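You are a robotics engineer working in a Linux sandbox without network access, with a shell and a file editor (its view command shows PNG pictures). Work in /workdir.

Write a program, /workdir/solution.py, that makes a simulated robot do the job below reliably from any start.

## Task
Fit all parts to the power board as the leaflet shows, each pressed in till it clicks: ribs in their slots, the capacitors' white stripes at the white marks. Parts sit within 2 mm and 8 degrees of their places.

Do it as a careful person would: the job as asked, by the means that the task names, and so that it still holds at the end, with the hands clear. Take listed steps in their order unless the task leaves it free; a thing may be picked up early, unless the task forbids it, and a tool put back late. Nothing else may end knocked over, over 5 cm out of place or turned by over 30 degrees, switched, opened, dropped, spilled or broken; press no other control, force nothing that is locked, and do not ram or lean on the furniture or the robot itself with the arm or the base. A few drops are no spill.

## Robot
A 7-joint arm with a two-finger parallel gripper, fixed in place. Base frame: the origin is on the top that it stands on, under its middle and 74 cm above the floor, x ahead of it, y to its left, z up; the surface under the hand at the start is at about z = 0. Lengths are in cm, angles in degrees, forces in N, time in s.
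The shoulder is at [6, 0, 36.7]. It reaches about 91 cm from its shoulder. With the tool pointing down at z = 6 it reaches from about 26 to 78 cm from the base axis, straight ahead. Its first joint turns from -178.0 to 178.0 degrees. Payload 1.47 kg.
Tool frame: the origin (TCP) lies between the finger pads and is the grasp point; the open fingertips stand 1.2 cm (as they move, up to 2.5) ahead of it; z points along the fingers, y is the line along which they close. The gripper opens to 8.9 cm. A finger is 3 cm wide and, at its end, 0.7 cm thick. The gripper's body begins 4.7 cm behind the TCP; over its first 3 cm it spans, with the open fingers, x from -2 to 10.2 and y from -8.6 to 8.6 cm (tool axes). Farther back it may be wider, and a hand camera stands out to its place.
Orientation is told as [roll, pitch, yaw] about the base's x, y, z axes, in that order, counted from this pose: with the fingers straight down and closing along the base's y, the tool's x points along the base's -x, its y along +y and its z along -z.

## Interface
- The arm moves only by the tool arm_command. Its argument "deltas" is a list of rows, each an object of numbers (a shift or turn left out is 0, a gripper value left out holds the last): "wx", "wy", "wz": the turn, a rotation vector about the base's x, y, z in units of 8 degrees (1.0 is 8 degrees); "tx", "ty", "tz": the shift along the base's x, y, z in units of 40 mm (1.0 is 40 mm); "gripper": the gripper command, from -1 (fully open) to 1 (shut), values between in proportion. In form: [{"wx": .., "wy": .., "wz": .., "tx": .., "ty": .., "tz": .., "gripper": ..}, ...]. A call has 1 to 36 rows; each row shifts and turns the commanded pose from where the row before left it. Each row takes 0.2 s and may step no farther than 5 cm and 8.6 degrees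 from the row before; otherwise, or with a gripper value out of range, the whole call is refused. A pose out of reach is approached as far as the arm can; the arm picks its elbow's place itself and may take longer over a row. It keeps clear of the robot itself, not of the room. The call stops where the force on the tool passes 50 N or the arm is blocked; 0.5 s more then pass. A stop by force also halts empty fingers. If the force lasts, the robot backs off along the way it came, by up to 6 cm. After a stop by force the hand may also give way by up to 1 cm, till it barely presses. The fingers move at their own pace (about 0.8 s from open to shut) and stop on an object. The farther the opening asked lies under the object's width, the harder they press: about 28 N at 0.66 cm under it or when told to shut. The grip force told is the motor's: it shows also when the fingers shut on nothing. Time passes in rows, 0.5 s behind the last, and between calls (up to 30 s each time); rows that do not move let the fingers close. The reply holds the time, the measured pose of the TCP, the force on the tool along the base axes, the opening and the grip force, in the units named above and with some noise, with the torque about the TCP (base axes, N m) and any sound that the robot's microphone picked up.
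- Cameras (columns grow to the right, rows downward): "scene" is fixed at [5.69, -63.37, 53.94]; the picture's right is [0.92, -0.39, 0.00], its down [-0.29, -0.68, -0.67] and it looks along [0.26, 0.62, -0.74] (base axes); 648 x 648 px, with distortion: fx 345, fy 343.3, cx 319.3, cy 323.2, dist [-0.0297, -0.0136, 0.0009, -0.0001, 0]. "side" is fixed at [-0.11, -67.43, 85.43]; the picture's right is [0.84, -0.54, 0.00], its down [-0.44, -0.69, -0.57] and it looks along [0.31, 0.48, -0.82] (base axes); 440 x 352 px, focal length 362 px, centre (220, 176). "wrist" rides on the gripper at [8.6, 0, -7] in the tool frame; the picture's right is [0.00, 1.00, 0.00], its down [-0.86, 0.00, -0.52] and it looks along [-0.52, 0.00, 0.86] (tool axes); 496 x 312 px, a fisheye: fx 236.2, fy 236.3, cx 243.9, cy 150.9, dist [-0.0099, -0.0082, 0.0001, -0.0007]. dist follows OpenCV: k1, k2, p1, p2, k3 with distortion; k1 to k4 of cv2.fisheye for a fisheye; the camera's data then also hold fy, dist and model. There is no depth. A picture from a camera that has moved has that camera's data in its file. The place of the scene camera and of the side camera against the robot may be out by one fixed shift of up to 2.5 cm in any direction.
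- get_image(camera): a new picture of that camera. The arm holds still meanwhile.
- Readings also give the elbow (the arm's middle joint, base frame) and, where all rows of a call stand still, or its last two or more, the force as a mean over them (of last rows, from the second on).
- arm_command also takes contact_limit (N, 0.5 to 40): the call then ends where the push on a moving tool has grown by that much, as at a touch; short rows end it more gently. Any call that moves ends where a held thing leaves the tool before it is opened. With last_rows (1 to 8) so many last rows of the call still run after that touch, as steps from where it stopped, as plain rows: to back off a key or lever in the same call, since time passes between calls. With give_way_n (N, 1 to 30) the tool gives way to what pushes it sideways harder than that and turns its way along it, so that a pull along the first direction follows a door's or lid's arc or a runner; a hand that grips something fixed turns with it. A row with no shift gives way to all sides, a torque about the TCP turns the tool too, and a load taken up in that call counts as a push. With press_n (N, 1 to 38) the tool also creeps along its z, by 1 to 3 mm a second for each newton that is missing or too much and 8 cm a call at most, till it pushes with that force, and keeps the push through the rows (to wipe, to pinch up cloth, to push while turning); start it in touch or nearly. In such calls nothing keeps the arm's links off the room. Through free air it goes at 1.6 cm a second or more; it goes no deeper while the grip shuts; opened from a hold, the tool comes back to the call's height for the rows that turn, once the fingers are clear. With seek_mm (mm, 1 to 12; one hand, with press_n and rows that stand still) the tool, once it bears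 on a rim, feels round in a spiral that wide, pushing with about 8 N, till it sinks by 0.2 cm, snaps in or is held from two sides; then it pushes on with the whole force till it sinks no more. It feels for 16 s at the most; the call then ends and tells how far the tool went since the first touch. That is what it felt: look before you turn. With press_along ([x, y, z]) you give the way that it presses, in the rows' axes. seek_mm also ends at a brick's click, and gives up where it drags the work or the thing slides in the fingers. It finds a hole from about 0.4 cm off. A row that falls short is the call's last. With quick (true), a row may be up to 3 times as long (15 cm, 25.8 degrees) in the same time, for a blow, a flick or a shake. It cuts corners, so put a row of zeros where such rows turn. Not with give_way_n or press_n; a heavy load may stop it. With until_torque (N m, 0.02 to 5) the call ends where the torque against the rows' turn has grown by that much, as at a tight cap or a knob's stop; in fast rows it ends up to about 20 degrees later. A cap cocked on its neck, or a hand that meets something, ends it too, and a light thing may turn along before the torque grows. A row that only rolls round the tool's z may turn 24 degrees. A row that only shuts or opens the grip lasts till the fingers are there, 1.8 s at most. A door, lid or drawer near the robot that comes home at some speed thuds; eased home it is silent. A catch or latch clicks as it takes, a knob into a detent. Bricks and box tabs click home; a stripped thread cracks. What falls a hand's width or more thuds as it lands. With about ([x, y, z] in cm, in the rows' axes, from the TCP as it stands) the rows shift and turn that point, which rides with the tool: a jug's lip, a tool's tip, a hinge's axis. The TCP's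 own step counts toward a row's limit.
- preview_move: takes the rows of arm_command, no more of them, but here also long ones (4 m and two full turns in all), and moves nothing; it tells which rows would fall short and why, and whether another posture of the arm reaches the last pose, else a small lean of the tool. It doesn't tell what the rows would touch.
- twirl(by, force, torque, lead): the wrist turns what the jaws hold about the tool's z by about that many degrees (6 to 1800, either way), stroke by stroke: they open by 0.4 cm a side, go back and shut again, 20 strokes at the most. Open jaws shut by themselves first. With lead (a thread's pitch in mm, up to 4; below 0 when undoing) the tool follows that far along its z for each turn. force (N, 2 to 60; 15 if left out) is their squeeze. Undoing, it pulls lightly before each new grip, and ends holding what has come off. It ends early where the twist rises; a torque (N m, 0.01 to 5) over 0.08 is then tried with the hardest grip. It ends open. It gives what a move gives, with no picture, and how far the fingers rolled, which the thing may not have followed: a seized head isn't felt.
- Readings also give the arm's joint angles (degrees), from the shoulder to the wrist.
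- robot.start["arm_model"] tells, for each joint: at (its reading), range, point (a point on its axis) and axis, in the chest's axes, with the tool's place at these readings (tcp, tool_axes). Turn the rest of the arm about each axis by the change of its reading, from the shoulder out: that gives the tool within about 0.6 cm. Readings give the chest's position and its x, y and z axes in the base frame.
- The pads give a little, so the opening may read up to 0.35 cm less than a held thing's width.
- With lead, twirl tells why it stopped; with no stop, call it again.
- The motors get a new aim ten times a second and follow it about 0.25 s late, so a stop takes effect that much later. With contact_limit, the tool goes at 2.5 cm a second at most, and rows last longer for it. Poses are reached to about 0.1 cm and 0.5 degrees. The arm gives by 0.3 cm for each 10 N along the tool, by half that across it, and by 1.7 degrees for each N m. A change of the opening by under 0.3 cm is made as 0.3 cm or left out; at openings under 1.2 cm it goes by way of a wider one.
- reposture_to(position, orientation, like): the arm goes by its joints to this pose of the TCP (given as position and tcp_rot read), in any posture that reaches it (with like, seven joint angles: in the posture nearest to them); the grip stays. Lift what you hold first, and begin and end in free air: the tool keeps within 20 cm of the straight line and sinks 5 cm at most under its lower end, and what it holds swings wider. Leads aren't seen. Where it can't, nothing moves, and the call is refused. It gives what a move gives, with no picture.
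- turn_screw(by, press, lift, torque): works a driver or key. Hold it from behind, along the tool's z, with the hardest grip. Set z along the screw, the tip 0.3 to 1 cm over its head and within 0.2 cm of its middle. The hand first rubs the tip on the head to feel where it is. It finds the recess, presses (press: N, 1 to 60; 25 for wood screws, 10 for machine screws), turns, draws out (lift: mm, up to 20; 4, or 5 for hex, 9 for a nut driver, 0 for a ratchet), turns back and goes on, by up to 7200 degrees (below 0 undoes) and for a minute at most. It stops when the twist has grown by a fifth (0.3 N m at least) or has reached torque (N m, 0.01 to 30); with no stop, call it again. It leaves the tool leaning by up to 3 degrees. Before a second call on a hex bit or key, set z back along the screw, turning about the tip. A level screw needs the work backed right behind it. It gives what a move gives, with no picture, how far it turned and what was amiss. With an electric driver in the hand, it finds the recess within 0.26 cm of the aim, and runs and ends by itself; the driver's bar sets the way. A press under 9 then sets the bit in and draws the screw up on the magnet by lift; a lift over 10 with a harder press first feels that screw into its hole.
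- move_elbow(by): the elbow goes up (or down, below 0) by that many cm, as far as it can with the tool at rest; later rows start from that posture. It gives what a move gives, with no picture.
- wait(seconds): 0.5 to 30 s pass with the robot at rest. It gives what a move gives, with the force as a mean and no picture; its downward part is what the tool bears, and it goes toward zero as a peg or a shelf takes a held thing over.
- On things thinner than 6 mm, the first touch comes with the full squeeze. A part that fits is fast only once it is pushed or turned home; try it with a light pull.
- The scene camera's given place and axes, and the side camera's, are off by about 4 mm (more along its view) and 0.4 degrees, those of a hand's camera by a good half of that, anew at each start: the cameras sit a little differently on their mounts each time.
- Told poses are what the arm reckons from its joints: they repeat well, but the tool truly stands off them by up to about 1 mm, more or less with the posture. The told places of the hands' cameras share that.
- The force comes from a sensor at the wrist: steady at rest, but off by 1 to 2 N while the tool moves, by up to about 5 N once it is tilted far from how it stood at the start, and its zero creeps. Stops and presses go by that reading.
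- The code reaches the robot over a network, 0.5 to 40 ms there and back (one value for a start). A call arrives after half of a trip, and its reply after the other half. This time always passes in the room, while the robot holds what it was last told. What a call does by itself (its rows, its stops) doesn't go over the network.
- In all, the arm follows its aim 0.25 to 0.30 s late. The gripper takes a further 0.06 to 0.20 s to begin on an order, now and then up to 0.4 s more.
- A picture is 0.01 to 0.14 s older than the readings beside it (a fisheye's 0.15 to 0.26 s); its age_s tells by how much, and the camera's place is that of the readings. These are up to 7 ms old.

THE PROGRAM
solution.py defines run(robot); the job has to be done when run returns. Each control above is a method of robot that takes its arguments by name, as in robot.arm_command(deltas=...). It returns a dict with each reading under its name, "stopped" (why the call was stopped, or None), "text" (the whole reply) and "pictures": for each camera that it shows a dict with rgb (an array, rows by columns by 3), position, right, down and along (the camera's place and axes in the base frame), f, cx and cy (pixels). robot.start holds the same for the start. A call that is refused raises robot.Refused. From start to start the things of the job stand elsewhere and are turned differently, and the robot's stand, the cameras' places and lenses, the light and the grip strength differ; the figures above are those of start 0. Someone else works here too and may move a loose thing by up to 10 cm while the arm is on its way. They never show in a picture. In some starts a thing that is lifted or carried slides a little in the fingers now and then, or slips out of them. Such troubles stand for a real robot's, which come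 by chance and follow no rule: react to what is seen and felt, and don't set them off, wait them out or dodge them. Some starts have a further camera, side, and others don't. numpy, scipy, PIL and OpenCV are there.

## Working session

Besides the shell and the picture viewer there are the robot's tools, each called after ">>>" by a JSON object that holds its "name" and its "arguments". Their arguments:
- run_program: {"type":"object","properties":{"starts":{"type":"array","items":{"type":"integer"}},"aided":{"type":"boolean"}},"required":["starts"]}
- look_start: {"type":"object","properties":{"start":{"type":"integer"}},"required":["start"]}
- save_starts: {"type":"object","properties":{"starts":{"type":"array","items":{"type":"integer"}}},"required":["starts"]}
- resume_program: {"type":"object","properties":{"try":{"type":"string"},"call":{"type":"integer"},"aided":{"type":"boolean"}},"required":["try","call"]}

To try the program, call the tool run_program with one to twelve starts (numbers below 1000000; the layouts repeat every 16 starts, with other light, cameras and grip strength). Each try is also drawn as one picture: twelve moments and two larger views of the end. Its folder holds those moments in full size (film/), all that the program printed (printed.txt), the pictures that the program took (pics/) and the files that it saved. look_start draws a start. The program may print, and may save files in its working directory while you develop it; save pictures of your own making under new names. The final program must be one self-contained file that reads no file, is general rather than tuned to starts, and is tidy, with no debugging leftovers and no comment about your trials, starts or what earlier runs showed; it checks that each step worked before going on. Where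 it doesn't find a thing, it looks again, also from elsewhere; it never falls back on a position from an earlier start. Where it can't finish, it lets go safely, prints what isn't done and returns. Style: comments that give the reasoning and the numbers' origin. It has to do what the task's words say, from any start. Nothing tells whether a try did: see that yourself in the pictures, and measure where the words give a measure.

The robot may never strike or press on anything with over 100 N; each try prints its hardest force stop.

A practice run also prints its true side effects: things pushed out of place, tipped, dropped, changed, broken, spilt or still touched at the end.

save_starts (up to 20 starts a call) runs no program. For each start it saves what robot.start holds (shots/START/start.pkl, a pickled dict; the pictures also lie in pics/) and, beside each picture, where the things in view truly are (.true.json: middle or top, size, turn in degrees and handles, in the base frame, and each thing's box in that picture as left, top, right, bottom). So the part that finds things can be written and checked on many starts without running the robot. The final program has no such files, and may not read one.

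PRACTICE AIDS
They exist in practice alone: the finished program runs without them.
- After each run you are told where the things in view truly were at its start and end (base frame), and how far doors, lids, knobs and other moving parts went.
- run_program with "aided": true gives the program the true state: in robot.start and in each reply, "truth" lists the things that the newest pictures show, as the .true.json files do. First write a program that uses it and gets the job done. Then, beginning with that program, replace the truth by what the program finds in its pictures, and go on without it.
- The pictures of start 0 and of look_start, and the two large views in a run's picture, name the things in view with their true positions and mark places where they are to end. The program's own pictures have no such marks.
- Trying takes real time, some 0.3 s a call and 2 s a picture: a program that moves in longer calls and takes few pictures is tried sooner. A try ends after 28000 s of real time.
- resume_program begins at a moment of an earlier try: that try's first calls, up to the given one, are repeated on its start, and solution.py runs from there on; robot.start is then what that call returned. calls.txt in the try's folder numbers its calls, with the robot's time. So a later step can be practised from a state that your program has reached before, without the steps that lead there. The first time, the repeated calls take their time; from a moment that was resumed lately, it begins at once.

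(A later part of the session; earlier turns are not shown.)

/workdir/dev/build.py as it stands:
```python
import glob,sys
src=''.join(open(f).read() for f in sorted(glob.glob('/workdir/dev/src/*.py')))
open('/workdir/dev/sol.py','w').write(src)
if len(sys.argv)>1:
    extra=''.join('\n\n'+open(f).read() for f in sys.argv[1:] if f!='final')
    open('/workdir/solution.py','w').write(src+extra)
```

>>> {"name": "run_program", "arguments": {"starts": [103,104,105,106,107,108,109,110,111,112,113,114], "aided": false}}

```text
start 103: the program ran to its end; ended at 1559 s after 977 calls; force stops 0; side effects: none; picture: runs/029_start103/film.png
truly, at the start (base frame, cm): capacitor middle [61.9, -54.2, 1.5], turned 148.0 degrees; capacitor middle [56.6, -47.3, 1.5], turned -171.0 degrees; capacitor middle [47.3, -45.0, 1.5], turned -34.0 degrees; capacitor middle [71.7, -31.2, 1.5], turned -15.0 degrees; ring choke middle [64.7, -41.2, 0.9], turned -173.0 degrees; relay middle [65.8, -18.5, 1.3], turned 2.0 degrees; relay middle [55.0, -19.9, 1.3], turned -87.0 degrees; control card middle [-1.3, -33.8, 3.2], turned 162.0 degrees; driver card middle [4.8, -35.8, 3.2], turned 162.0 degrees; orange fuse middle [6.2, -31.5, 2.6], turned 162.0 degrees; orange fuse middle [1.3, -25.8, 2.6], turned 162.0 degrees; yellow fuse middle [0.1, -29.6, 2.6], turned 162.0 degrees; orange fuse middle [7.4, -27.7, 2.6], turned 162.0 degrees; short terminal block middle [20.3, -44.6, 0.8], turned 163.0 degrees; long terminal block middle [12.4, -27.7, 1.3], turned 94.0 degrees; kitting block middle [3.7, -28.6, 1.4], turned 162.0 degrees
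truly, at the end (base frame, cm): capacitor middle [27.6, -38.9, 4.9], turned -178.0 degrees; capacitor middle [36.0, -38.9, 4.9], turned 179.0 degrees; capacitor middle [40.2, -38.9, 4.9], turned -180.0 degrees; capacitor middle [31.8, -38.9, 4.9], turned -178.0 degrees; ring choke middle [22.4, -38.9, 4.8], turned 0.0 degrees; relay middle [35.4, -34.1, 4.3], turned 180.0 degrees; relay middle [39.8, -34.1, 4.3], turned 180.0 degrees; control card middle [29.6, -34.0, 4.7], turned 180.0 degrees; driver card middle [23.0, -34.0, 4.7], turned 180.0 degrees; orange fuse middle [40.2, -30.9, 4.1], turned 1.0 degrees; orange fuse middle [35.4, -28.2, 4.1], turned 180.0 degrees; yellow fuse middle [35.4, -30.9, 4.2], turned 0.0 degrees; orange fuse middle [40.2, -28.2, 4.1], turned 0.0 degrees; short terminal block middle [28.8, -29.8, 3.9], turned 180.0 degrees; long terminal block middle [23.0, -29.8, 3.9], turned 180.0 degrees; power board leaflet middle [31.0, -58.2, 13.3], turned 180.0 degrees
All parts are fitted.

start 104: the program ran to its end; ended at 1485 s after 994 calls; force stops 0; side effects: none; picture: runs/029_start104/film.png
truly, at the start (base frame, cm): capacitor middle [73.6, 19.1, 1.5], turned -173.0 degrees; capacitor middle [81.2, 6.5, 1.5], turned 100.0 degrees; capacitor middle [65.9, -1.2, 1.5], turned -46.0 degrees; capacitor middle [65.6, 29.0, 1.5], turned -23.0 degrees; ring choke middle [32.3, 2.5, 0.9], turned 99.0 degrees; relay middle [42.8, 12.9, 1.3], turned -24.0 degrees; relay middle [39.2, 26.1, 1.3], turned -140.0 degrees; control card middle [25.7, -20.3, 3.2], turned -132.0 degrees; driver card middle [30.0, -15.6, 3.2], turned -132.0 degrees; orange fuse middle [26.7, -12.6, 2.6], turned -132.0 degrees;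 orange fuse middle [19.4, -14.7, 2.6], turned -132.0 degrees; yellow fuse middle [22.4, -17.4, 2.6], turned -132.0 degrees; orange fuse middle [23.7, -9.9, 2.6], turned -132.0 degrees; short terminal block middle [36.6, -21.9, 0.8], turned -141.0 degrees; long terminal block middle [58.2, -6.1, 0.8], turned -25.0 degrees; kitting block middle [61.9, 15.5, 1.3], turned -135.0 degrees
truly, at the end (base frame, cm): capacitor middle [52.9, -2.1, 4.9], turned -134.0 degrees; capacitor middle [47.0, -8.0, 4.9], turned -135.0 degrees; capacitor middle [50.0, -5.0, 4.9], turned -136.0 degrees; capacitor middle [55.9, 0.9, 4.9], turned -136.0 degrees; ring choke middle [43.3, -11.7, 4.8], turned 45.0 degrees; relay middle [52.2, 4.1, 4.3], turned -135.0 degrees; relay middle [49.1, 1.0, 4.3], turned -135.0 degrees; control card middle [45.0, -3.1, 4.7], turned -135.0 degrees; driver card middle [40.3, -7.8, 4.7], turned -135.0 degrees; orange fuse middle [50.2, 6.6, 4.1], turned 45.0 degrees; orange fuse middle [44.9, 5.1, 4.2], turned -136.0 degrees; yellow fuse middle [46.9, 3.2, 4.1], turned 45.0 degrees; orange fuse middle [48.3, 8.5, 4.1], turned -135.0 degrees; short terminal block middle [41.4, -0.7, 3.9], turned -135.0 degrees; long terminal block middle [37.3, -4.8, 3.9], turned -135.0 degrees; power board leaflet middle [62.0, -20.5, 13.3], turned -135.0 degrees
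All parts are fitted.

start 105: the program ran to its end; ended at 1565 s after 977 calls; force stops 0; side effects: none; picture: runs/029_start105/film.png
truly, at the start (base frame, cm): capacitor middle [32.1, 66.6, 1.5], turned 57.0 degrees; capacitor middle [39.0, 54.8, 3.4], turned -145.0 degrees; capacitor middle [35.0, 46.2, 1.5], turned -90.0 degrees; capacitor middle [25.4, 69.7, 1.5], turned -100.0 degrees; ring choke middle [22.3, 28.9, 0.9], turned 89.0 degrees; relay middle [12.8, 57.0, 1.3], turned -53.0 degrees; relay middle [19.4, 39.2, 1.3], turned -68.0 degrees; control card middle [37.6, 4.7, 3.2], turned -97.0 degrees; driver card middle [38.4, 11.0, 3.2], turned -97.0 degrees; orange fuse middle [34.0, 11.6, 2.6], turned -97.0 degrees; orange fuse middle [29.2, 5.7, 2.6], turned -97.0 degrees; yellow fuse middle [33.2, 5.2, 2.6], turned -97.0 degrees; orange fuse middle [30.0, 12.1, 2.6], turned -97.0 degrees; short terminal block middle [22.5, 19.5, 0.8], turned -173.0 degrees; long terminal block middle [41.2, -5.6, 0.8], turned -28.0 degrees; kitting block middle [32.8, 54.8, 1.3], turned -90.0 degrees
truly, at the end (base frame, cm): capacitor middle [38.9, 36.0, 4.9], turned -87.0 degrees; capacitor middle [38.9, 40.2, 4.9], turned -89.0 degrees; capacitor middle [38.9, 27.6, 4.9], turned -85.0 degrees; capacitor middle [38.9, 31.8, 4.9], turned -91.0 degrees; ring choke middle [38.9, 22.4, 4.8], turned 90.0 degrees; relay middle [34.0, 39.8, 4.3], turned -91.0 degrees; relay middle [34.0, 35.4, 4.3], turned -90.0 degrees; control card middle [34.0, 29.6, 4.7], turned -90.0 degrees; driver card middle [34.0, 23.0, 4.7], turned -90.0 degrees; orange fuse middle [30.9, 40.2, 4.1], turned 90.0 degrees; orange fuse middle [28.2, 35.4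, 4.2], turned 90.0 degrees; yellow fuse middle [30.9, 35.4, 4.1], turned 90.0 degrees; orange fuse middle [28.2, 40.2, 4.1], turned 91.0 degrees; short terminal block middle [29.8, 28.8, 3.9], turned -90.0 degrees; long terminal block middle [29.8, 23.0, 3.9], turned -90.0 degrees; power board leaflet middle [55.2, 30.3, 13.3], turned -86.0 degrees
All parts are fitted.

start 106: the program ran to its end; ended at 1603 s after 1022 calls; force stops 0; side effects: none; picture: runs/029_start106/film.png
truly, at the start (base frame, cm): capacitor middle [81.7, 16.4, 1.5], turned 94.0 degrees; capacitor middle [72.7, 17.6, 1.9], turned -6.0 degrees; capacitor middle [70.7, 13.7, 1.5], turned 19.0 degrees; capacitor middle [79.4, 35.3, 1.5], turned -138.0 degrees; ring choke middle [58.6, 20.7, 1.7], turned 24.0 degrees; relay middle [44.7, 32.4, 1.3], turned 83.0 degrees; relay middle [46.5, 23.3, 1.3], turned -166.0 degrees; control card middle [30.0, -10.8, 3.2], turned -128.0 degrees; driver card middle [33.9, -5.7, 3.2], turned -128.0 degrees; orange fuse middle [30.4, -3.0, 2.6], turned -128.0 degrees; orange fuse middle [23.3, -5.6, 2.6], turned -128.0 degrees; yellow fuse middle [26.5, -8.0, 2.6], turned -128.0 degrees; orange fuse middle [27.2, -0.5, 2.6], turned -128.0 degrees; short terminal block middle [38.1, 19.1, 0.8], turned 29.0 degrees; long terminal block middle [33.3, 6.3, 1.1], turned 122.0 degrees; kitting block middle [26.8, -4.3, 1.4], turned -128.0 degrees
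truly, at the end (base frame, cm): capacitor middle [53.5, 5.6, 4.9], turned -134.0 degrees; capacitor middle [59.4, 11.5, 4.9], turned -136.0 degrees; capacitor middle [56.4, 8.5, 4.9], turned -134.0 degrees; capacitor middle [50.5, 2.6, 4.9], turned -134.0 degrees; ring choke middle [46.9, -1.1, 4.8], turned -136.0 degrees; relay middle [55.7, 14.7, 4.3], turned -136.0 degrees; relay middle [52.6, 11.6, 4.3], turned -136.0 degrees; control card middle [48.5, 7.5, 4.8], turned -136.0 degrees; driver card middle [43.8, 2.8, 4.7], turned -136.0 degrees; orange fuse middle [53.8, 17.2, 4.2], turned 45.0 degrees; orange fuse middle [48.5, 15.7, 4.1], turned 45.0 degrees; yellow fuse middle [50.4, 13.8, 4.2], turned -135.0 degrees; orange fuse middle [51.9, 19.1, 4.1], turned 44.0 degrees; short terminal block middle [45.0, 9.9, 3.9], turned -136.0 degrees; long terminal block middle [40.9, 5.8, 3.9], turned -136.0 degrees; power board leaflet middle [66.6, -8.6, 13.3], turned -135.0 degrees
All parts are fitted.

start 107: the program ran to its end; ended at 1388 s after 887 calls; force stops 0; side effects: none; picture: runs/029_start107/film.png
truly, at the start (base frame, cm): capacitor middle [76.4, -37.1, 1.5], turned -64.0 degrees; capacitor middle [63.2, -27.4, 3.4], turned 134.0 degrees; capacitor middle [58.6, -44.6, 1.5], turned -178.0 degrees; capacitor middle [75.1, -23.4, 1.5], turned -10.0 degrees; ring choke middle [65.8, -40.1, 0.9], turned 166.0 degrees; relay middle [50.3, -19.1, 1.3], turned -158.0 degrees; relay middle [47.7, -44.2, 1.6], turned -124.0 degrees; control card middle [11.4, -26.6, 3.2], turned 164.0 degrees; driver card middle [17.5, -28.4, 3.2], turned 164.0 degrees; orange fuse middle [18.7, -24.1, 2.6], turned 164.0 degrees;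 orange fuse middle [13.7, -18.5, 2.6], turned 164.0 degrees; yellow fuse middle [12.6, -22.4, 2.6], turned 164.0 degrees; orange fuse middle [19.9, -20.3, 2.6], turned 164.0 degrees; short terminal block middle [43.7, -15.7, 0.8], turned -162.0 degrees; long terminal block middle [29.6, -11.5, 0.8], turned 23.0 degrees; taped winding middle [-5.5, -39.3, 0.6], turned 180.0 degrees
truly, at the end (base frame, cm): capacitor middle [37.6, -38.9, 4.9], turned -180.0 degrees; capacitor middle [50.2, -38.9, 4.9], turned 180.0 degrees; capacitor middle [41.8, -38.9, 4.9], turned 179.0 degrees; capacitor middle [46.0, -38.9, 4.9], turned 180.0 degrees; ring choke middle [32.4, -38.9, 4.8], turned -180.0 degrees; relay middle [49.8, -34.1, 4.3], turned 180.0 degrees; relay middle [45.4, -34.0, 4.3], turned -180.0 degrees; control card middle [39.6, -34.0, 4.7], turned -180.0 degrees; driver card middle [33.0, -34.0, 4.7], turned -180.0 degrees; orange fuse middle [50.2, -30.9, 4.1], turned 0.0 degrees; orange fuse middle [45.4, -28.2, 4.1], turned -1.0 degrees; yellow fuse middle [45.4, -30.9, 4.1], turned 0.0 degrees; orange fuse middle [50.2, -28.2, 4.1], turned 0.0 degrees; short terminal block middle [38.8, -29.8, 3.9], turned -180.0 degrees; long terminal block middle [33.0, -29.8, 3.9], turned -180.0 degrees; power board leaflet middle [41.0, -58.2, 13.3], turned 180.0 degrees
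All parts are fitted.

start 108: the program ran to its end; ended at 1449 s after 920 calls; force stops 0; side effects: none; picture: runs/029_start108/film.png
truly, at the start (base frame, cm): capacitor middle [15.1, 56.3, 1.5], turned 73.0 degrees; capacitor middle [23.6, 45.2, 1.5], turned 41.0 degrees; capacitor middle [22.8, 37.6, 2.1], turned 49.0 degrees; capacitor middle [14.1, 30.2, 3.4], turned -20.0 degrees; ring choke middle [25.8, 14.8, 0.9], turned -171.0 degrees; relay middle [34.4, 21.2, 1.3], turned -179.0 degrees; relay middle [23.9, 31.2, 1.7], turned -21.0 degrees; control card middle [64.6, 32.5, 3.2], turned 4.0 degrees; driver card middle [58.2, 32.1, 3.2], turned 4.0 degrees; orange fuse middle [58.5, 27.6, 2.6], turned 4.0 degrees; orange fuse middle [65.2, 24.1, 2.6], turned 4.0 degrees; yellow fuse middle [64.9, 28.1, 2.6], turned 4.0 degrees; orange fuse middle [58.8, 23.6, 2.6], turned 4.0 degrees; short terminal block middle [57.0, 15.6, 1.4], turned 175.0 degrees; long terminal block middle [72.8, 27.0, 0.8], turned 105.0 degrees; kitting block middle [15.2, 32.8, 1.3], turned 0.0 degrees
truly, at the end (base frame, cm): capacitor middle [34.0, 38.8, 4.9], turned 0.0 degrees; capacitor middle [42.4, 38.9, 4.9], turned 0.0 degrees; capacitor middle [38.2, 38.8, 4.9], turned -1.0 degrees; capacitor middle [29.8, 38.8, 4.9], turned 1.0 degrees; ring choke middle [47.6, 38.9, 4.8], turned -180.0 degrees; relay middle [30.2, 34.0, 4.3], turned 0.0 degrees; relay middle [34.6, 34.0, 4.3], turned 0.0 degrees; control card middle [40.4, 34.0, 4.7], turned 0.0 degrees; driver card middle [47.0, 34.0, 4.7], turned 0.0 degrees; orange fuse middle [34.6, 28.2, 4.2], turned 0.0 degrees; orange fuse middle [29.8, 28.2, 4.2], turned 0.0 degrees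; yellow fuse middle [34.6, 30.9, 4.1], turned -1.0 degrees; orange fuse middle [29.8, 30.9, 4.2], turned 0.0 degrees; short terminal block middle [41.2, 29.8, 3.9], turned 0.0 degrees; long terminal block middle [47.0, 29.8, 3.9], turned 0.0 degrees; power board leaflet middle [46.4, 55.0, 13.3], turned 2.0 degrees
No view from there: no free way
No view from there: no free way
control card: stopped in row 8: the held thing left the tool; the commanded pose is now the measured one
All parts are fitted.

start 109: the program ran to its end; ended at 1498 s after 993 calls; force stops 0; side effects: none; picture: runs/029_start109/film.png
truly, at the start (base frame, cm): capacitor middle [61.0, -32.1, 3.4], turned -162.0 degrees; capacitor middle [63.0, -44.3, 1.5], turned -101.0 degrees; capacitor middle [50.8, -39.5, 1.5], turned -132.0 degrees; capacitor middle [61.3, -25.9, 3.4], turned 148.0 degrees; ring choke middle [71.0, -36.3, 0.9], turned -88.0 degrees; relay middle [71.6, -9.0, 1.3], turned 11.0 degrees; relay middle [76.4, -16.0, 1.3], turned 108.0 degrees; control card middle [5.2, -36.4, 3.2], turned -175.0 degrees; driver card middle [11.6, -35.9, 3.2], turned -175.0 degrees; orange fuse middle [11.2, -31.5, 2.6], turned -175.0 degrees; orange fuse middle [4.5, -28.0, 2.6], turned -175.0 degrees; yellow fuse middle [4.8, -32.0, 2.6], turned -175.0 degrees; orange fuse middle [10.8, -27.5, 2.6], turned -175.0 degrees; short terminal block middle [32.0, -14.5, 0.8], turned 42.0 degrees; long terminal block middle [16.1, -7.9, 0.8], turned -103.0 degrees; kitting block middle [57.1, -25.7, 1.3], turned 178.0 degrees
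truly, at the end (base frame, cm): capacitor middle [45.2, -33.9, 5.0], turned -179.0 degrees; capacitor middle [32.6, -33.9, 4.9], turned 179.0 degrees; capacitor middle [36.8, -33.9, 4.9], turned 179.0 degrees; capacitor middle [41.0, -33.9, 4.9], turned -179.0 degrees; ring choke middle [27.4, -33.9, 4.8], turned 0.0 degrees; relay middle [44.8, -29.0, 4.3], turned -179.0 degrees; relay middle [40.4, -29.0, 4.4], turned 179.0 degrees; control card middle [34.6, -29.0, 4.7], turned 180.0 degrees; driver card middle [28.0, -29.0, 4.7], turned 180.0 degrees; orange fuse middle [45.2, -25.9, 4.1], turned 0.0 degrees; orange fuse middle [45.2, -23.2, 4.1], turned 180.0 degrees; yellow fuse middle [40.4, -25.9, 4.1], turned 0.0 degrees; orange fuse middle [40.4, -23.2, 4.2], turned 180.0 degrees; short terminal block middle [33.8, -24.8, 3.9], turned 179.0 degrees; long terminal block middle [28.0, -24.8, 3.9], turned 180.0 degrees; power board leaflet middle [36.0, -53.2, 13.3], turned 180.0 degrees
ring choke: it isn't where it was
orange fuse: it isn't where it was
long terminal block: it found no way there; nothing moved
All parts are fitted.

start 110: the program ran to its end; ended at 1473 s after 947 calls; force stops 0; side effects: none; picture: runs/029_start110/film.png
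truly, at the start (base frame, cm): capacitor middle [59.0, -57.6, 1.5], turned -27.0 degrees; capacitor middle [57.9, -51.0, 1.5], turned -86.0 degrees; capacitor middle [51.5, -42.0, 1.5], turned 178.0 degrees; capacitor middle [72.7, -20.4, 1.5], turned -10.0 degrees; ring choke middle [31.2, -24.0, 0.9], turned -74.0 degrees; relay middle [60.2, -13.4, 1.3], turned 39.0 degrees; relay middle [54.1, -10.3, 1.3], turned 154.0 degrees; control card middle [11.8, -33.1, 3.2], turned 179.0 degrees; driver card middle [18.2, -33.3, 3.2], turned 179.0 degrees; orange fuse middle [18.3, -28.8, 2.6], turned 179.0 degrees; orange fuse middle [12.0, -24.7, 2.6], turned 179.0 degrees; yellow fuse middle [11.9, -28.7, 2.6], turned 179.0 degrees; orange fuse middle [18.4, -24.9, 2.6], turned 179.0 degrees; short terminal block middle [28.0, -16.0, 0.8], turned -173.0 degrees; long terminal block middle [17.1, -37.6, 1.3], turned 154.0 degrees; kitting block middle [59.8, -32.8, 1.3], turned -180.0 degrees
truly, at the end (base frame, cm): capacitor middle [32.6, -38.9, 4.9], turned 180.0 degrees; capacitor middle [45.2, -38.9, 4.9], turned -179.0 degrees; capacitor middle [36.8, -38.9, 5.0], turned 178.0 degrees; capacitor middle [41.0, -38.9, 4.9], turned -180.0 degrees; ring choke middle [27.4, -38.9, 4.8], turned -180.0 degrees; relay middle [40.4, -34.1, 4.3], turned -180.0 degrees; relay middle [44.8, -34.0, 4.3], turned 180.0 degrees; control card middle [34.6, -34.0, 4.7], turned 180.0 degrees; driver card middle [28.0, -34.0, 4.8], turned 180.0 degrees; orange fuse middle [45.2, -30.9, 4.1], turned 0.0 degrees; orange fuse middle [40.4, -28.2, 4.2], turned 180.0 degrees; yellow fuse middle [40.4, -30.9, 4.2], turned 0.0 degrees; orange fuse middle [45.2, -28.2, 4.1], turned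 0.0 degrees; short terminal block middle [33.8, -29.8, 3.9], turned -180.0 degrees; long terminal block middle [28.0, -29.8, 3.9], turned 180.0 degrees; kitting block middle [59.8, -32.6, 1.3], turned -179.0 degrees
All parts are fitted.

start 111: the program ran to its end; ended at 1673 s after 1084 calls; force stops 0; side effects: none; picture: runs/029_start111/film.png
truly, at the start (base frame, cm): capacitor middle [65.8, -52.0, 1.5], turned 67.0 degrees; capacitor middle [59.8, -39.0, 3.4], turned 125.0 degrees; capacitor middle [51.2, -38.6, 1.5], turned 0.0 degrees; capacitor middle [70.5, -28.7, 1.5], turned 169.0 degrees; ring choke middle [30.7, -20.0, 0.9], turned 38.0 degrees; relay middle [47.1, -10.9, 1.3], turned 22.0 degrees; relay middle [47.8, -21.4, 1.3], turned -127.0 degrees; control card middle [5.7, -38.8, 3.2], turned 171.0 degrees; driver card middle [12.0, -39.8, 3.2], turned 171.0 degrees; orange fuse middle [12.7, -35.4, 2.6], turned 171.0 degrees; orange fuse middle [7.0, -30.5, 2.6], turned 171.0 degrees; yellow fuse middle [6.4, -34.4, 2.6], turned 171.0 degrees; orange fuse middle [13.3, -31.4, 2.6], turned 171.0 degrees; short terminal block middle [15.0, -23.9, 1.5], turned 147.0 degrees; long terminal block middle [23.0, -44.1, 1.1], turned -179.0 degrees; kitting block middle [59.8, -32.8, 1.3], turned -180.0 degrees
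truly, at the end (base frame, cm): capacitor middle [32.6, -38.9, 4.9], turned 180.0 degrees; capacitor middle [45.2, -38.9, 4.9], turned 179.0 degrees; capacitor middle [36.8, -38.9, 5.0], turned 179.0 degrees; capacitor middle [41.0, -38.9, 5.0], turned -177.0 degrees; ring choke middle [27.4, -38.9, 4.8], turned 0.0 degrees; relay middle [40.4, -34.0, 4.3], turned -179.0 degrees; relay middle [44.8, -34.1, 4.3], turned -180.0 degrees; control card middle [34.6, -34.0, 4.7], turned 180.0 degrees; driver card middle [28.0, -34.0, 4.8], turned -180.0 degrees; orange fuse middle [45.2, -30.9, 4.1], turned -180.0 degrees; orange fuse middle [40.4, -28.2, 4.1], turned 0.0 degrees; yellow fuse middle [40.4, -30.9, 4.1], turned 0.0 degrees; orange fuse middle [45.2, -28.2, 4.2], turned 0.0 degrees; short terminal block middle [33.8, -29.8, 3.9], turned 180.0 degrees; long terminal block middle [28.0, -29.8, 3.9], turned 180.0 degrees; power board leaflet middle [37.0, -56.8, 13.3], turned -180.0 degrees
short terminal block: the held thing left the tool; the commanded pose is now the measured one
All parts are fitted.

start 112: the program ran to its end; ended at 1718 s after 1074 calls; force stops 0; side effects: none; picture: runs/029_start112/film.png
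truly, at the start (base frame, cm): capacitor middle [31.8, 11.7, 1.5], turned 72.0 degrees; capacitor middle [45.6, -7.7, 1.5], turned 94.0 degrees; capacitor middle [39.0, -9.4, 3.4], turned -15.0 degrees; capacitor middle [41.2, 4.7, 1.5], turned 167.0 degrees; ring choke middle [53.8, 0.9, 0.9], turned -88.0 degrees; relay middle [12.3, -24.4, 1.3], turned -110.0 degrees; relay middle [27.8, -13.9, 1.8], turned -102.0 degrees; control card middle [26.6, -59.8, 3.2], turned -120.0 degrees; driver card middle [29.8, -54.3, 3.2], turned -120.0 degrees; orange fuse middle [26.0, -52.1, 2.6], turned -120.0 degrees; orange fuse middle [19.3, -55.6, 2.6], turned -120.0 degrees; yellow fuse middle [22.8, -57.6, 2.6], turned -120.0 degrees; orange fuse middle [22.5, -50.0, 2.6], turned -120.0 degrees; short terminal block middle [44.0, -38.4, 1.1], turned 140.0 degrees; long terminal block middle [16.7, -32.1, 0.8], turned 107.0 degrees; kitting block middle [32.8, -5.2, 1.3], turned -90.0 degrees
truly, at the end (base frame, cm): capacitor middle [38.9, -28.2, 4.9], turned -88.0 degrees; capacitor middle [38.9, -32.4, 4.9], turned -88.0 degrees; capacitor middle [38.9, -19.8, 5.0], turned -93.0 degrees; capacitor middle [38.9, -24.0, 4.9], turned -89.0 degrees; ring choke middle [38.9, -37.6, 4.8], turned -90.0 degrees; relay middle [34.1, -20.2, 4.3], turned -90.0 degrees; relay middle [34.0, -24.6, 4.3], turned -90.0 degrees; control card middle [34.0, -30.4, 4.7], turned -90.0 degrees; driver card middle [34.0, -37.0, 4.7], turned -90.0 degrees; orange fuse middle [28.2, -19.8, 4.2], turned 90.0 degrees; orange fuse middle [30.9, -19.8, 4.1], turned 90.0 degrees; yellow fuse middle [30.9, -24.6, 4.1], turned -90.0 degrees; orange fuse middle [28.2, -24.6, 4.1], turned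 -90.0 degrees; short terminal block middle [29.8, -31.2, 3.9], turned -90.0 degrees; long terminal block middle [29.8, -37.0, 3.9], turned -90.0 degrees; power board leaflet middle [58.2, -29.0, 13.3], turned -90.0 degrees
capacitor: the held thing left the tool; the commanded pose is now the measured one
ring choke: stopped in row 4: the held thing left the tool; the commanded pose is now the measured one
ring choke: the held thing left the tool; the commanded pose is now the measured one
All parts are fitted.

start 113: the program ran to its end; ended at 1709 s after 1056 calls; force stops 0; side effects: none; picture: runs/029_start113/film.png
truly, at the start (base frame, cm): capacitor middle [54.4, -17.0, 1.5], turned -5.0 degrees; capacitor middle [48.6, 0.7, 1.5], turned -70.0 degrees; capacitor middle [42.7, -18.3, 1.5], turned 123.0 degrees; capacitor middle [46.9, 5.3, 1.5], turned 160.0 degrees; ring choke middle [30.1, 5.1, 1.4], turned -157.0 degrees; relay middle [23.6, -5.3, 1.3], turned -45.0 degrees; relay middle [56.5, -6.0, 1.3], turned 100.0 degrees; control card middle [12.2, -47.9, 3.2], turned -112.0 degrees; driver card middle [14.6, -41.9, 3.2], turned -112.0 degrees; orange fuse middle [10.5, -40.3, 2.6], turned -112.0 degrees; orange fuse middle [4.3, -44.7, 2.6], turned -112.0 degrees; yellow fuse middle [8.0, -46.2, 2.6], turned -112.0 degrees; orange fuse middle [6.8, -38.8, 2.6], turned -112.0 degrees; short terminal block middle [10.9, -15.2, 0.8], turned 11.0 degrees; long terminal block middle [27.6, -34.6, 1.1], turned -131.0 degrees; power board leaflet middle [41.8, -40.4, 13.3], turned -135.0 degrees
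truly, at the end (base frame, cm): capacitor middle [25.8, -29.2, 4.9], turned -135.0 degrees; capacitor middle [34.7, -20.3, 4.9], turned -135.0 degrees; capacitor middle [28.8, -26.2, 4.9], turned -134.0 degrees; capacitor middle [31.7, -23.2, 4.9], turned -135.0 degrees; ring choke middle [22.1, -32.9, 4.8], turned 45.0 degrees; relay middle [27.9, -20.2, 4.3], turned -135.0 degrees; relay middle [31.0, -17.1, 4.4], turned -135.0 degrees; control card middle [23.8, -24.3, 4.7], turned -135.0 degrees; driver card middle [19.1, -29.0, 4.7], turned -135.0 degrees; orange fuse middle [27.2, -12.7, 4.1], turned 45.0 degrees; orange fuse middle [29.0, -14.6, 4.1], turned 45.0 degrees; yellow fuse middle [25.7, -18.0, 4.2], turned 45.0 degrees; orange fuse middle [23.7, -16.1, 4.2], turned 45.0 degrees; short terminal block middle [20.2, -21.9, 3.9], turned -135.0 degrees; long terminal block middle [16.1, -26.0, 3.9], turned -135.0 degrees; power board leaflet middle [41.8, -40.4, 13.3], turned -135.0 degrees
capacitor: stopped in row 4: the held thing left the tool; the commanded pose is now the measured one
capacitor: stopped in row 2: the arm was blocked (forearm on something outside); the commanded pose is now the measured one
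relay: out of reach
All parts are fitted.

start 114: the program ran to its end; ended at 1743 s after 1082 calls; force stops 0; side effects: none; picture: runs/029_start114/film.png
truly, at the start (base frame, cm): capacitor middle [65.6, -43.0, 1.5], turned 20.0 degrees; capacitor middle [48.6, -51.8, 1.5], turned -178.0 degrees; capacitor middle [48.6, -47.0, 1.5], turned -125.0 degrees; capacitor middle [54.2, -17.5, 1.5], turned 87.0 degrees; ring choke middle [63.4, -51.9, 0.9], turned -81.0 degrees; relay middle [36.1, -24.6, 1.6], turned 81.0 degrees; relay middle [35.5, -15.0, 1.3], turned -170.0 degrees; control card middle [-1.1, -30.2, 3.2], turned 153.0 degrees; driver card middle [4.7, -33.1, 3.2], turned 153.0 degrees; orange fuse middle [6.7, -29.2, 2.6], turned 153.0 degrees; orange fuse middle [2.8, -22.7, 2.6], turned 153.0 degrees; yellow fuse middle [0.9, -26.3, 2.6], turned 153.0 degrees; orange fuse middle [8.5, -25.6, 2.6], turned 153.0 degrees; short terminal block middle [-3.4, -24.9, 1.3], turned -99.0 degrees; long terminal block middle [22.2, -18.5, 0.8], turned -92.0 degrees; power board leaflet middle [20.8, -53.9, 13.3], turned 172.0 degrees
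truly, at the end (base frame, cm): capacitor middle [36.0, -38.9, 4.9], turned -178.0 degrees; capacitor middle [27.5, -38.9, 4.9], turned -180.0 degrees; capacitor middle [31.8, -38.9, 5.0], turned -180.0 degrees; capacitor middle [40.2, -38.9, 4.9], turned 179.0 degrees; ring choke middle [22.4, -38.9, 4.8], turned 180.0 degrees; relay middle [39.8, -34.0, 4.4], turned -180.0 degrees; relay middle [35.4, -34.0, 4.3], turned 179.0 degrees; control card middle [29.6, -34.0, 4.7], turned 180.0 degrees; driver card middle [23.0, -34.0, 4.7], turned 180.0 degrees; orange fuse middle [40.2, -30.9, 4.1], turned 0.0 degrees; orange fuse middle [35.4, -28.2, 4.1], turned 0.0 degrees; yellow fuse middle [35.4, -30.9, 4.1], turned 0.0 degrees; orange fuse middle [40.2, -28.2, 4.1], turned -180.0 degrees; short terminal block middle [28.8, -29.8, 3.9], turned 180.0 degrees; long terminal block middle [23.0, -29.8, 3.9], turned 180.0 degrees; power board leaflet middle [18.2, -56.0, 13.3], turned 171.0 degrees
All parts are fitted.
```

View /workdir/runs/029_start113/film.png

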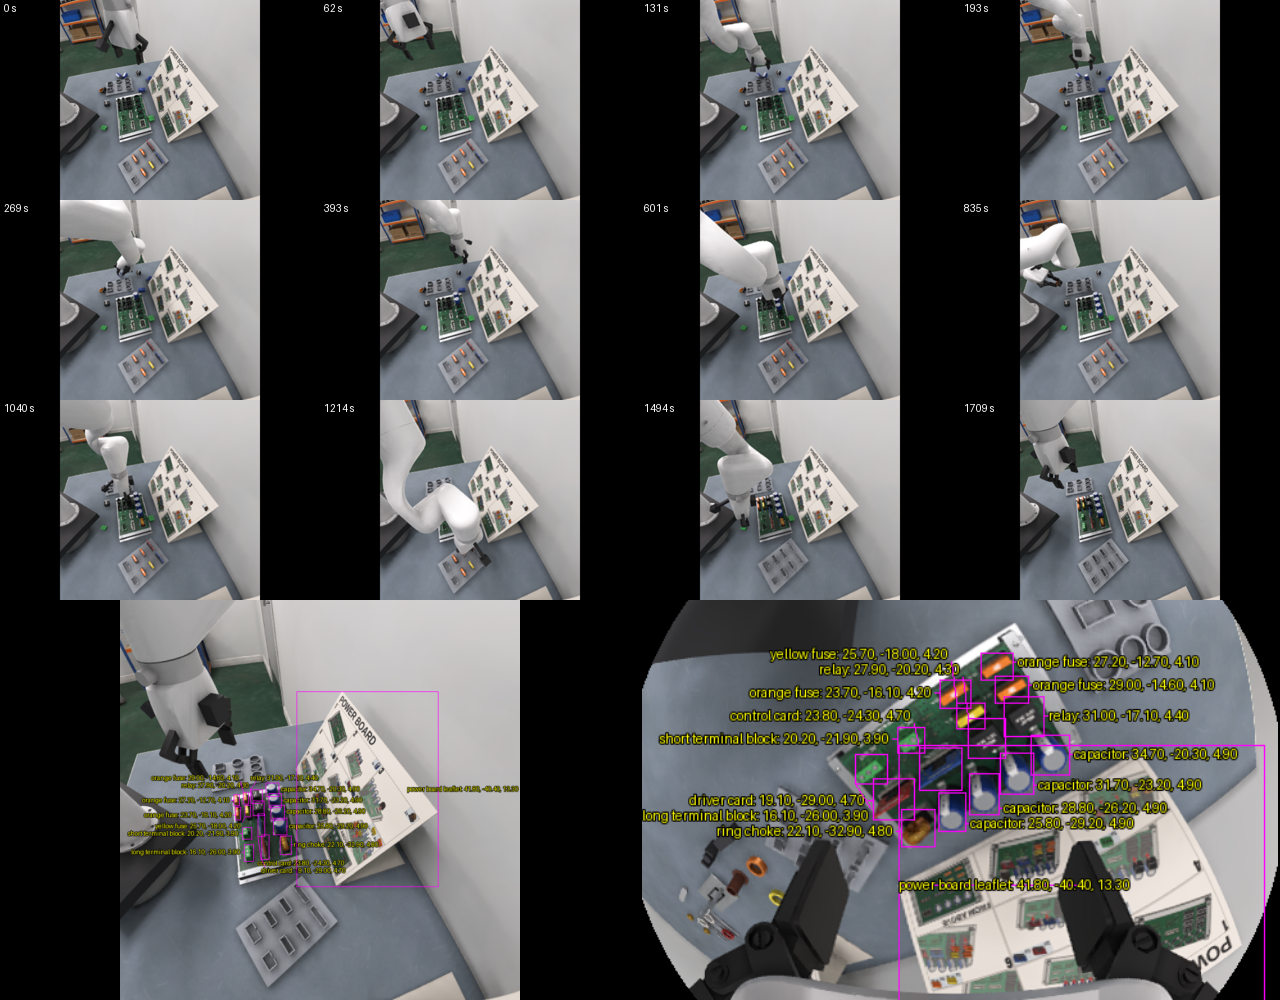

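```bash
cd /workdir/runs/029_start113; ls; ls film; ls pics | wc -l; cat printed.txt; head -5 calls.txt | cut -c1-250; grep -n -i "block\|forearm" calls.txt | cut -c1-300
```

```text
calls.txt
film
film.png
pics
printed.txt
solution.py
00_0s.png
01_62s.png
02_131s.png
03_193s.png
04_269s.png
05_393s.png
06_601s.png
07_835s.png
08_1040s.png
09_1214s.png
10_1494s.png
11_1709s.png
302
capacitor: stopped in row 4: the held thing left the tool; the commanded pose is now the measured one
capacitor: stopped in row 2: the arm was blocked (forearm on something outside); the commanded pose is now the measured one
relay: out of reach
All parts are fitted.
1 2.8 s arm_command
2 2.8 s get_image
3 8.0 s arm_command
4 8.0 s get_image
5 9.8 s arm_command
```

```bash
cd /workdir/dev; cat xlog.py; cat lg.py; cp ../solution.py ../final_029.py; python3 build.py xlog.py
```

```text
import pickle, time, traceback, sys, builtins
np.set_printoptions(suppress=True,precision=2,linewidth=250)
LOG=[]; ST={'reply':{},'job':None,'truth':[],'t0':time.time(),'f':None}
def desc(T): return '%s%s'%(np.round(T[:3,3],2),np.round(Rotation.from_matrix(T[:3,:3]).as_euler('xyz',degrees=True),1))
def say(*a): builtins.print('%4.0f'%ST['reply'].get('time_s',0),*a,file=ST['f'],flush=True)
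def print(*a): say('!!',*a); ST['bad']=ST.get('bad',0)+1
_note=Arm.note
def note(self,reply):
    ST['reply']={k:v for k,v in reply.items() if k not in('pictures','truth')}; _note(self,reply)
    h=[l for l in reply['text'].splitlines() if l.startswith('heard')]
    if h and ST['f']: say('   ',h[0])
    if ST['f'] and reply['stopped'] and 'force on the tool has grown' not in reply['stopped'] and not any(w in reply['stopped'] for w in ('sank','felt','spiral','changed by as much')): say('   STOP',reply['stopped'][:110],'/'.join(f.name for f in traceback.extract_stack()[-9:-1] if f.name!='g'))
Arm.note=note
def state():
    j=ST['job']; b=j.bench; h=j.hand
    return dict(places={f.name:T for f,T in b.places.items()},parts=[(p.kind.name,p.T.copy(),p.sure,p.socket and BOARD.sockets.index(p.socket)) for p in b.parts],
      blobs=[(x.hue,x.place,x.strength,x.real) for x in b.blobs],held=h.part and h.part.kind.name,hold=h.hold,mount=b.eye.mount,gain=b.eye.gain,leaflets=[s.T for s in b.leaflets],wall=b.wall and b.wall[0].T,tool=j.arm.tool,joints=j.arm.joints)
def _logged(self):
    o=self.arm.robot.get_image(camera="wrist"); p=o["pictures"]["wrist"]; ST['truth']=o.get('truth',[])
    names=[f.name for f in traceback.extract_stack()[-8:-1] if f.name!='g']
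    q=dict(p); q['rgb']=cv2.imencode('.png',p['rgb'])[1]
    LOG.append(('/'.join(names),q,ST['reply'],ST['truth'],state()))
    view=View(p,self.mount,self.gain); w=self.arm.width
    view.hand=moved(finger_solids(w,w)+bulk_solids(w)[:5],self.arm.tool); view.n=len(LOG)-1
    return view
Eye.snap=_logged
def terr(kind,T,axes=np.eye(3)):
    c=[t for t in ST['truth'] if t['name']==kind.name]
    if not c: return ''
    tr=min(c,key=lambda t:np.linalg.norm(T[:3,3]-t['centre'])); mid=carry(T,(0,.1*(kind.rib is not None),0))
    ya=(heading(T[:3,0])-tr['yaw']+180)%360-180
    if kind.twofold: ya=(ya+90)%180-90
    return 'ERR%s tilt %.0f/%d yaw %.0f'%((mid-tr['centre'])@axes,lean(T[:3,2]),tr['tilt'],ya)
def wrap(cls,name,before=None,after=None):
    f=getattr(cls,name)
    def g(self,*a,**k):
        s=before(self,*a,**k) if before else None
        r=f(self,*a,**k)
        if after: after(self,r,s,*a,**k)
        return r
    setattr(cls,name,g)
REF=False
def intool(h,first=False):
    c=[t for t in ST['truth'] if t['name']==h.part.kind.name]
    if not c: return ''
    T=h.arm.tool@h.hold; tr=min(c,key=lambda t:np.linalg.norm(T[:3,3]-t['centre'])); p=carry(inverse(h.arm.tool),tr['centre'])
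    if first: ST['p0']=p
    d=p-ST['p0']
    return 'SLID%s'%d if np.linalg.norm(d)>.3 else ''
def dm(m):
    t0,t1=m.part.T@m.G,m.goal.T@m.G
    return '%s at %s cost %.1f w %.1f mg %.2f lean %.0f->%.0f %s %s'%(m.part.kind.name,m.part.T[:3,3].round(0),m.cost,m.width,m.margin,lean(-t0[:3,2]),lean(-t1[:3,2]),m.goal.fixture.name[-10:] if m.goal.fixture else 'table%s'%m.goal.T[:2,3].round(0),'FINAL' if m.goal.final else 'up' if m.goal.T[2,2]>.9 else 'lying')
wrap(Hand,'grasp',lambda s,m:say('TAKE',dm(m)),lambda s,r,b,m:(REF and s.eye.snap(),say('  took w %.2f grip %.0f'%(s.arm.width,ST['reply']['grip_force']))))
wrap(Hand,'last_look',None,lambda s,r,b,p:say('  hover #%d moved %s'%(len(LOG)-1,r),terr(p.kind,shifted(p.T,r))))
wrap(Hand,'slide',lambda s,x:say('SLIDE',desc(x.first),x.last[:3,3],x.opening),lambda s,r,_,x:say('  slid to',s.arm.tool[:3,3]))
FITLOG=[]
_align=align
def align(*a,**k):
    f=_align(*a,**k); FITLOG.append(f); del FITLOG[:-8]; return f
def _ch(s,r,b,v):
    f=min(FITLOG[:4],key=lambda f:f.left); t=FITLOG[4]
    say('  hold #%d sh %.2f e %.2f tip %.0f gain %.2f d %s'%(v.n,f.share,f.edges,apart(t.T,s.arm.tool@b)[1],t.left/max(f.left,1e-6),(offset(s.hold,b)*[1,1,1,57,57,57])[[0,2,4]]),terr(s.part.kind,s.arm.tool@s.hold),'SLID' if s.doubt else '')
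wrap(Hand,'check_hold',lambda s,v:(FITLOG.clear(),s.hold)[1],_ch)
def _cs(s,r,b,v,g): say('  socket d %s e %.2f'%(r[:2,3]-g.T[:2,3],max(f.edges for f in FITLOG[-2:])))
wrap(Hand,'check_socket',None,_cs)
def off():
    h=ST['job'].hand; a=h.arm
    return 'f %s off %s'%((a.force-a.zero).round(0),(a.tool@h.hold)[:3,3]-ST['T'][:3,3] if h.part else a.tool[:3,3])
def _ap(s,r,b,g): ST['T']=r; say('  touch',off(),'' if 'force on' in (s.arm.stopped or '') else (s.arm.stopped or 'no stop')[:60])
wrap(Hand,'approach',None,_ap)
def _pr(s,r,b,force,**k):
    if force>1: say('  seek %d'%k['seek_mm'] if k else '  press',off(),(r or 'None')[17:45])
wrap(Arm,'press',None,_pr)
_fo=Arm.follow
def follow(self,*a,**k):
    r=_fo(self,*a,**k)
    if ST.get('bear') is not None: ST['bear'].append((self.force-self.zero,self.tool))
    return r
Arm.follow=follow
def _b0(s,*a): ST['bear']=[]; return s.tool
def _b1(s,r,b,force,low):
    tr,ST['bear']=ST['bear'],None
    say('  bear','' if ST['job'].hand.part else 'TIP',' '.join('%.0f@%.2f'%(f[2],T[2,3]-low) for f,T in tr),'side N %.0f drift %.2f rot %.1f'%(max(np.hypot(*f[:2]) for f,T in tr),max(across(T[:3,3],b[:3,3]) for f,T in tr),max(apart(T,b)[1] for f,T in tr)))
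wrap(Arm,'bear_down',_b0,_b1)
wrap(Hand,'let_go',lambda s:s.part and say('  let go at',(s.arm.tool@s.hold)[:3,3],'f',s.arm.force.round(0)))
def _ex(s,r,b,place,rad):
    say('EXAMINE',np.round(place),'#%d-%d'%(b,len(LOG)-1),' | '.join('%s%s %s'%(p.kind.name[:5],'' if p.sure else '?',terr(p.kind,p.T)) for p in s.loose() if across(p.T[:3,3],place)<3),[(x.hue[:3],round(float(x.strength),2)) for x in s.blobs if x.real and across(x.place,place)<8])
wrap(Bench,'examine',lambda s,p,r:len(LOG),_ex)
wrap(Bench,'read_stripe',None,lambda s,r,b,p:say('  stripe #%d turned %.1f'%(len(LOG)-1,apart(r,p.T)[1]),terr(p.kind,r)))
def _sv(s,r,b): say('SURVEY #%d'%len(LOG),'mount',desc(s.eye.mount),[desc(T) for T in s.places.values()],'leaf',[desc(x.T) for x in s.leaflets[1::2]],[p.kind.name[:3]+'?'*(not p.sure) for p in s.loose()],'real %.0f'%(time.time()-ST['t0']))
wrap(Bench,'survey',None,_sv); wrap(Bench,'search',None,_sv)
wrap(Hand,'press_home',None,lambda s,r,b,p:say('  press_home',p.kind.name,r))
def _in(s,r,b):
    for p in s.bench.parts:
        if p.socket: say('FINAL',p.kind.name,terr(p.kind,s.bench.places[BOARD]@p.socket.seat))
wrap(Job,'inspect',None,_in)
def _fill(s,r,b,*a):
    if len(LOG)>800 or ST['reply']['time_s']>3600: raise RuntimeError('too long')
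wrap(Job,'examine',None,_fill)
wrap(Job,'fill',lambda s,so:say('SOCKET',BOARD.sockets.index(so),so.kind.name,'real %.0f'%(time.time()-ST['t0'])))
_init=Job.__init__
def init(s,robot): _init(s,robot); ST['job']=s
Job.__init__=init
_run=run
def run(robot):
    ST['f']=open('log.txt','w'); ST['t0']=time.time()
    try: _run(robot)
    except BaseException: say(traceback.format_exc()[-1500:]); builtins.print('CRASH')
    finally:
        j=ST['job']
        m='END fitted %d troubles %d sim %.0f real %.0f'%(sum(bool(p.socket) for p in j.bench.parts),ST.get('bad',0)-1,ST['reply']['time_s'],time.time()-ST['t0']); say(m); builtins.print(m)
        pickle.dump(LOG,open('log.pkl','wb')); pickle.dump((j.bench.bare,j.bench.table,j.bench.clutter),open('table.pkl','wb'))
_fl=Job.fill
def _fill2(s,so):
    try: return _fl(s,so)
    except Trouble as t:
        print('GIVEN UP',t); s.empty_hand(); ST.setdefault('gave',[]).append(so); return Part(FUSE_20,pose(),False)
Job.fill=_fill2

_es=Job.empty_sockets
Job.empty_sockets=lambda s:[so for so in _es(s) if so not in ST.get('gave',[])]
from t_util import *
from fake import Fake
KN={k.name:k for k in KINDS}
_c={}
def L(run):
    if run not in _c: _c[run]=pickle.load(open('/workdir/runs/%s/log.pkl'%run,'rb'))
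    return _c[run]
def view(run,n,mount=None):
    tag,p,reply,truth,st=L(run)[n]; p=dict(p); p['rgb']=cv2.imdecode(p['rgb'],1)
    v=View(p,st['mount'] if mount is None else mount,st['gain']); w=reply['gripper_width']
    v.hand=moved(finger_solids(w,w)+bulk_solids(w)[:5],st['tool']); v.tag,v.truth,v.st,v.reply,v.n=tag,truth,st,reply,n
    return v
_r=None
def bench(run,n):
    st=L(run)[n][4]; r=Fake(0,st['joints']); a=Arm(r); e=Eye(a); b=Bench(a,e); e.gain,e.mount=st['gain'],st['mount']
    a.tool=a.aim=st['tool']; a.width=L(run)[n][2]['gripper_width']
    b.places={f:st['places'][f.name] for f in(BOARD,RING_BLOCK,CARD_BLOCK) if f.name in st['places']}
    b.leaflets=[Solid(T,s.half,s.colour) for T,s in zip(st['leaflets'],LEAFLET*2)]; b.wall=[Solid(st['wall'],(110,4,45),WHITE)] if len(st['wall']) else []
    for name,T,sure,so in st['parts']:
        p=Part(KN[name],T,sure); p.socket=None if so is None else BOARD.sockets[so]; b.parts.append(p)
    for h,pl,s,real in st['blobs']:
        x=Blob(h,pl,s); x.real=real; b.blobs.append(x)
    t=[np.pad(x,(len(PLAN)-len(x))//2) for x in pickle.load(open('/workdir/runs/%s/table.pkl'%run,'rb'))]
    b.bare,b.table=t[:2]; b.clutter=t[2] if len(t)>2 else np.zeros(PLAN.shape[:2])
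    return b
def near(v,kind,T):
    c=[t for t in v.truth if t['name']==kind.name]
    return min(c,key=lambda t:np.linalg.norm(T[:3,3]-t['centre'])) if c else None
def mid(kind,T): return carry(T,(0,.1*(kind.rib is not None),0))
def trueT(v,kind,T):
    "T with the true centre (and true yaw if upright)"
    t=near(v,kind,T); R=T[:3,:3]
    if t['tilt']<=1:
        y=t['yaw']
        if kind.twofold and abs((heading(T[:3,0])-y+180)%360-180)>90: y+=180
        R=turn(Z,y)
    return pose(np.array(t['centre'])-R@(0,.1*(kind.rib is not None),0),R)
def crop(v,c,r=60,sc=3):
    u,w=v.project(c).astype(int); im=cv2.copyMakeBorder(v.image.clip(0,255).astype(np.uint8),r,r,r,r,0)[max(w,0):max(w,0)+2*r,max(u,0):max(u,0)+2*r,::-1]
    return cv2.resize(im,None,fx=sc,fy=sc,interpolation=cv2.INTER_CUBIC)
def M(ims,cols=2,sc=1): mont(ims,'/workdir/v/m.png',cols,sc)
```

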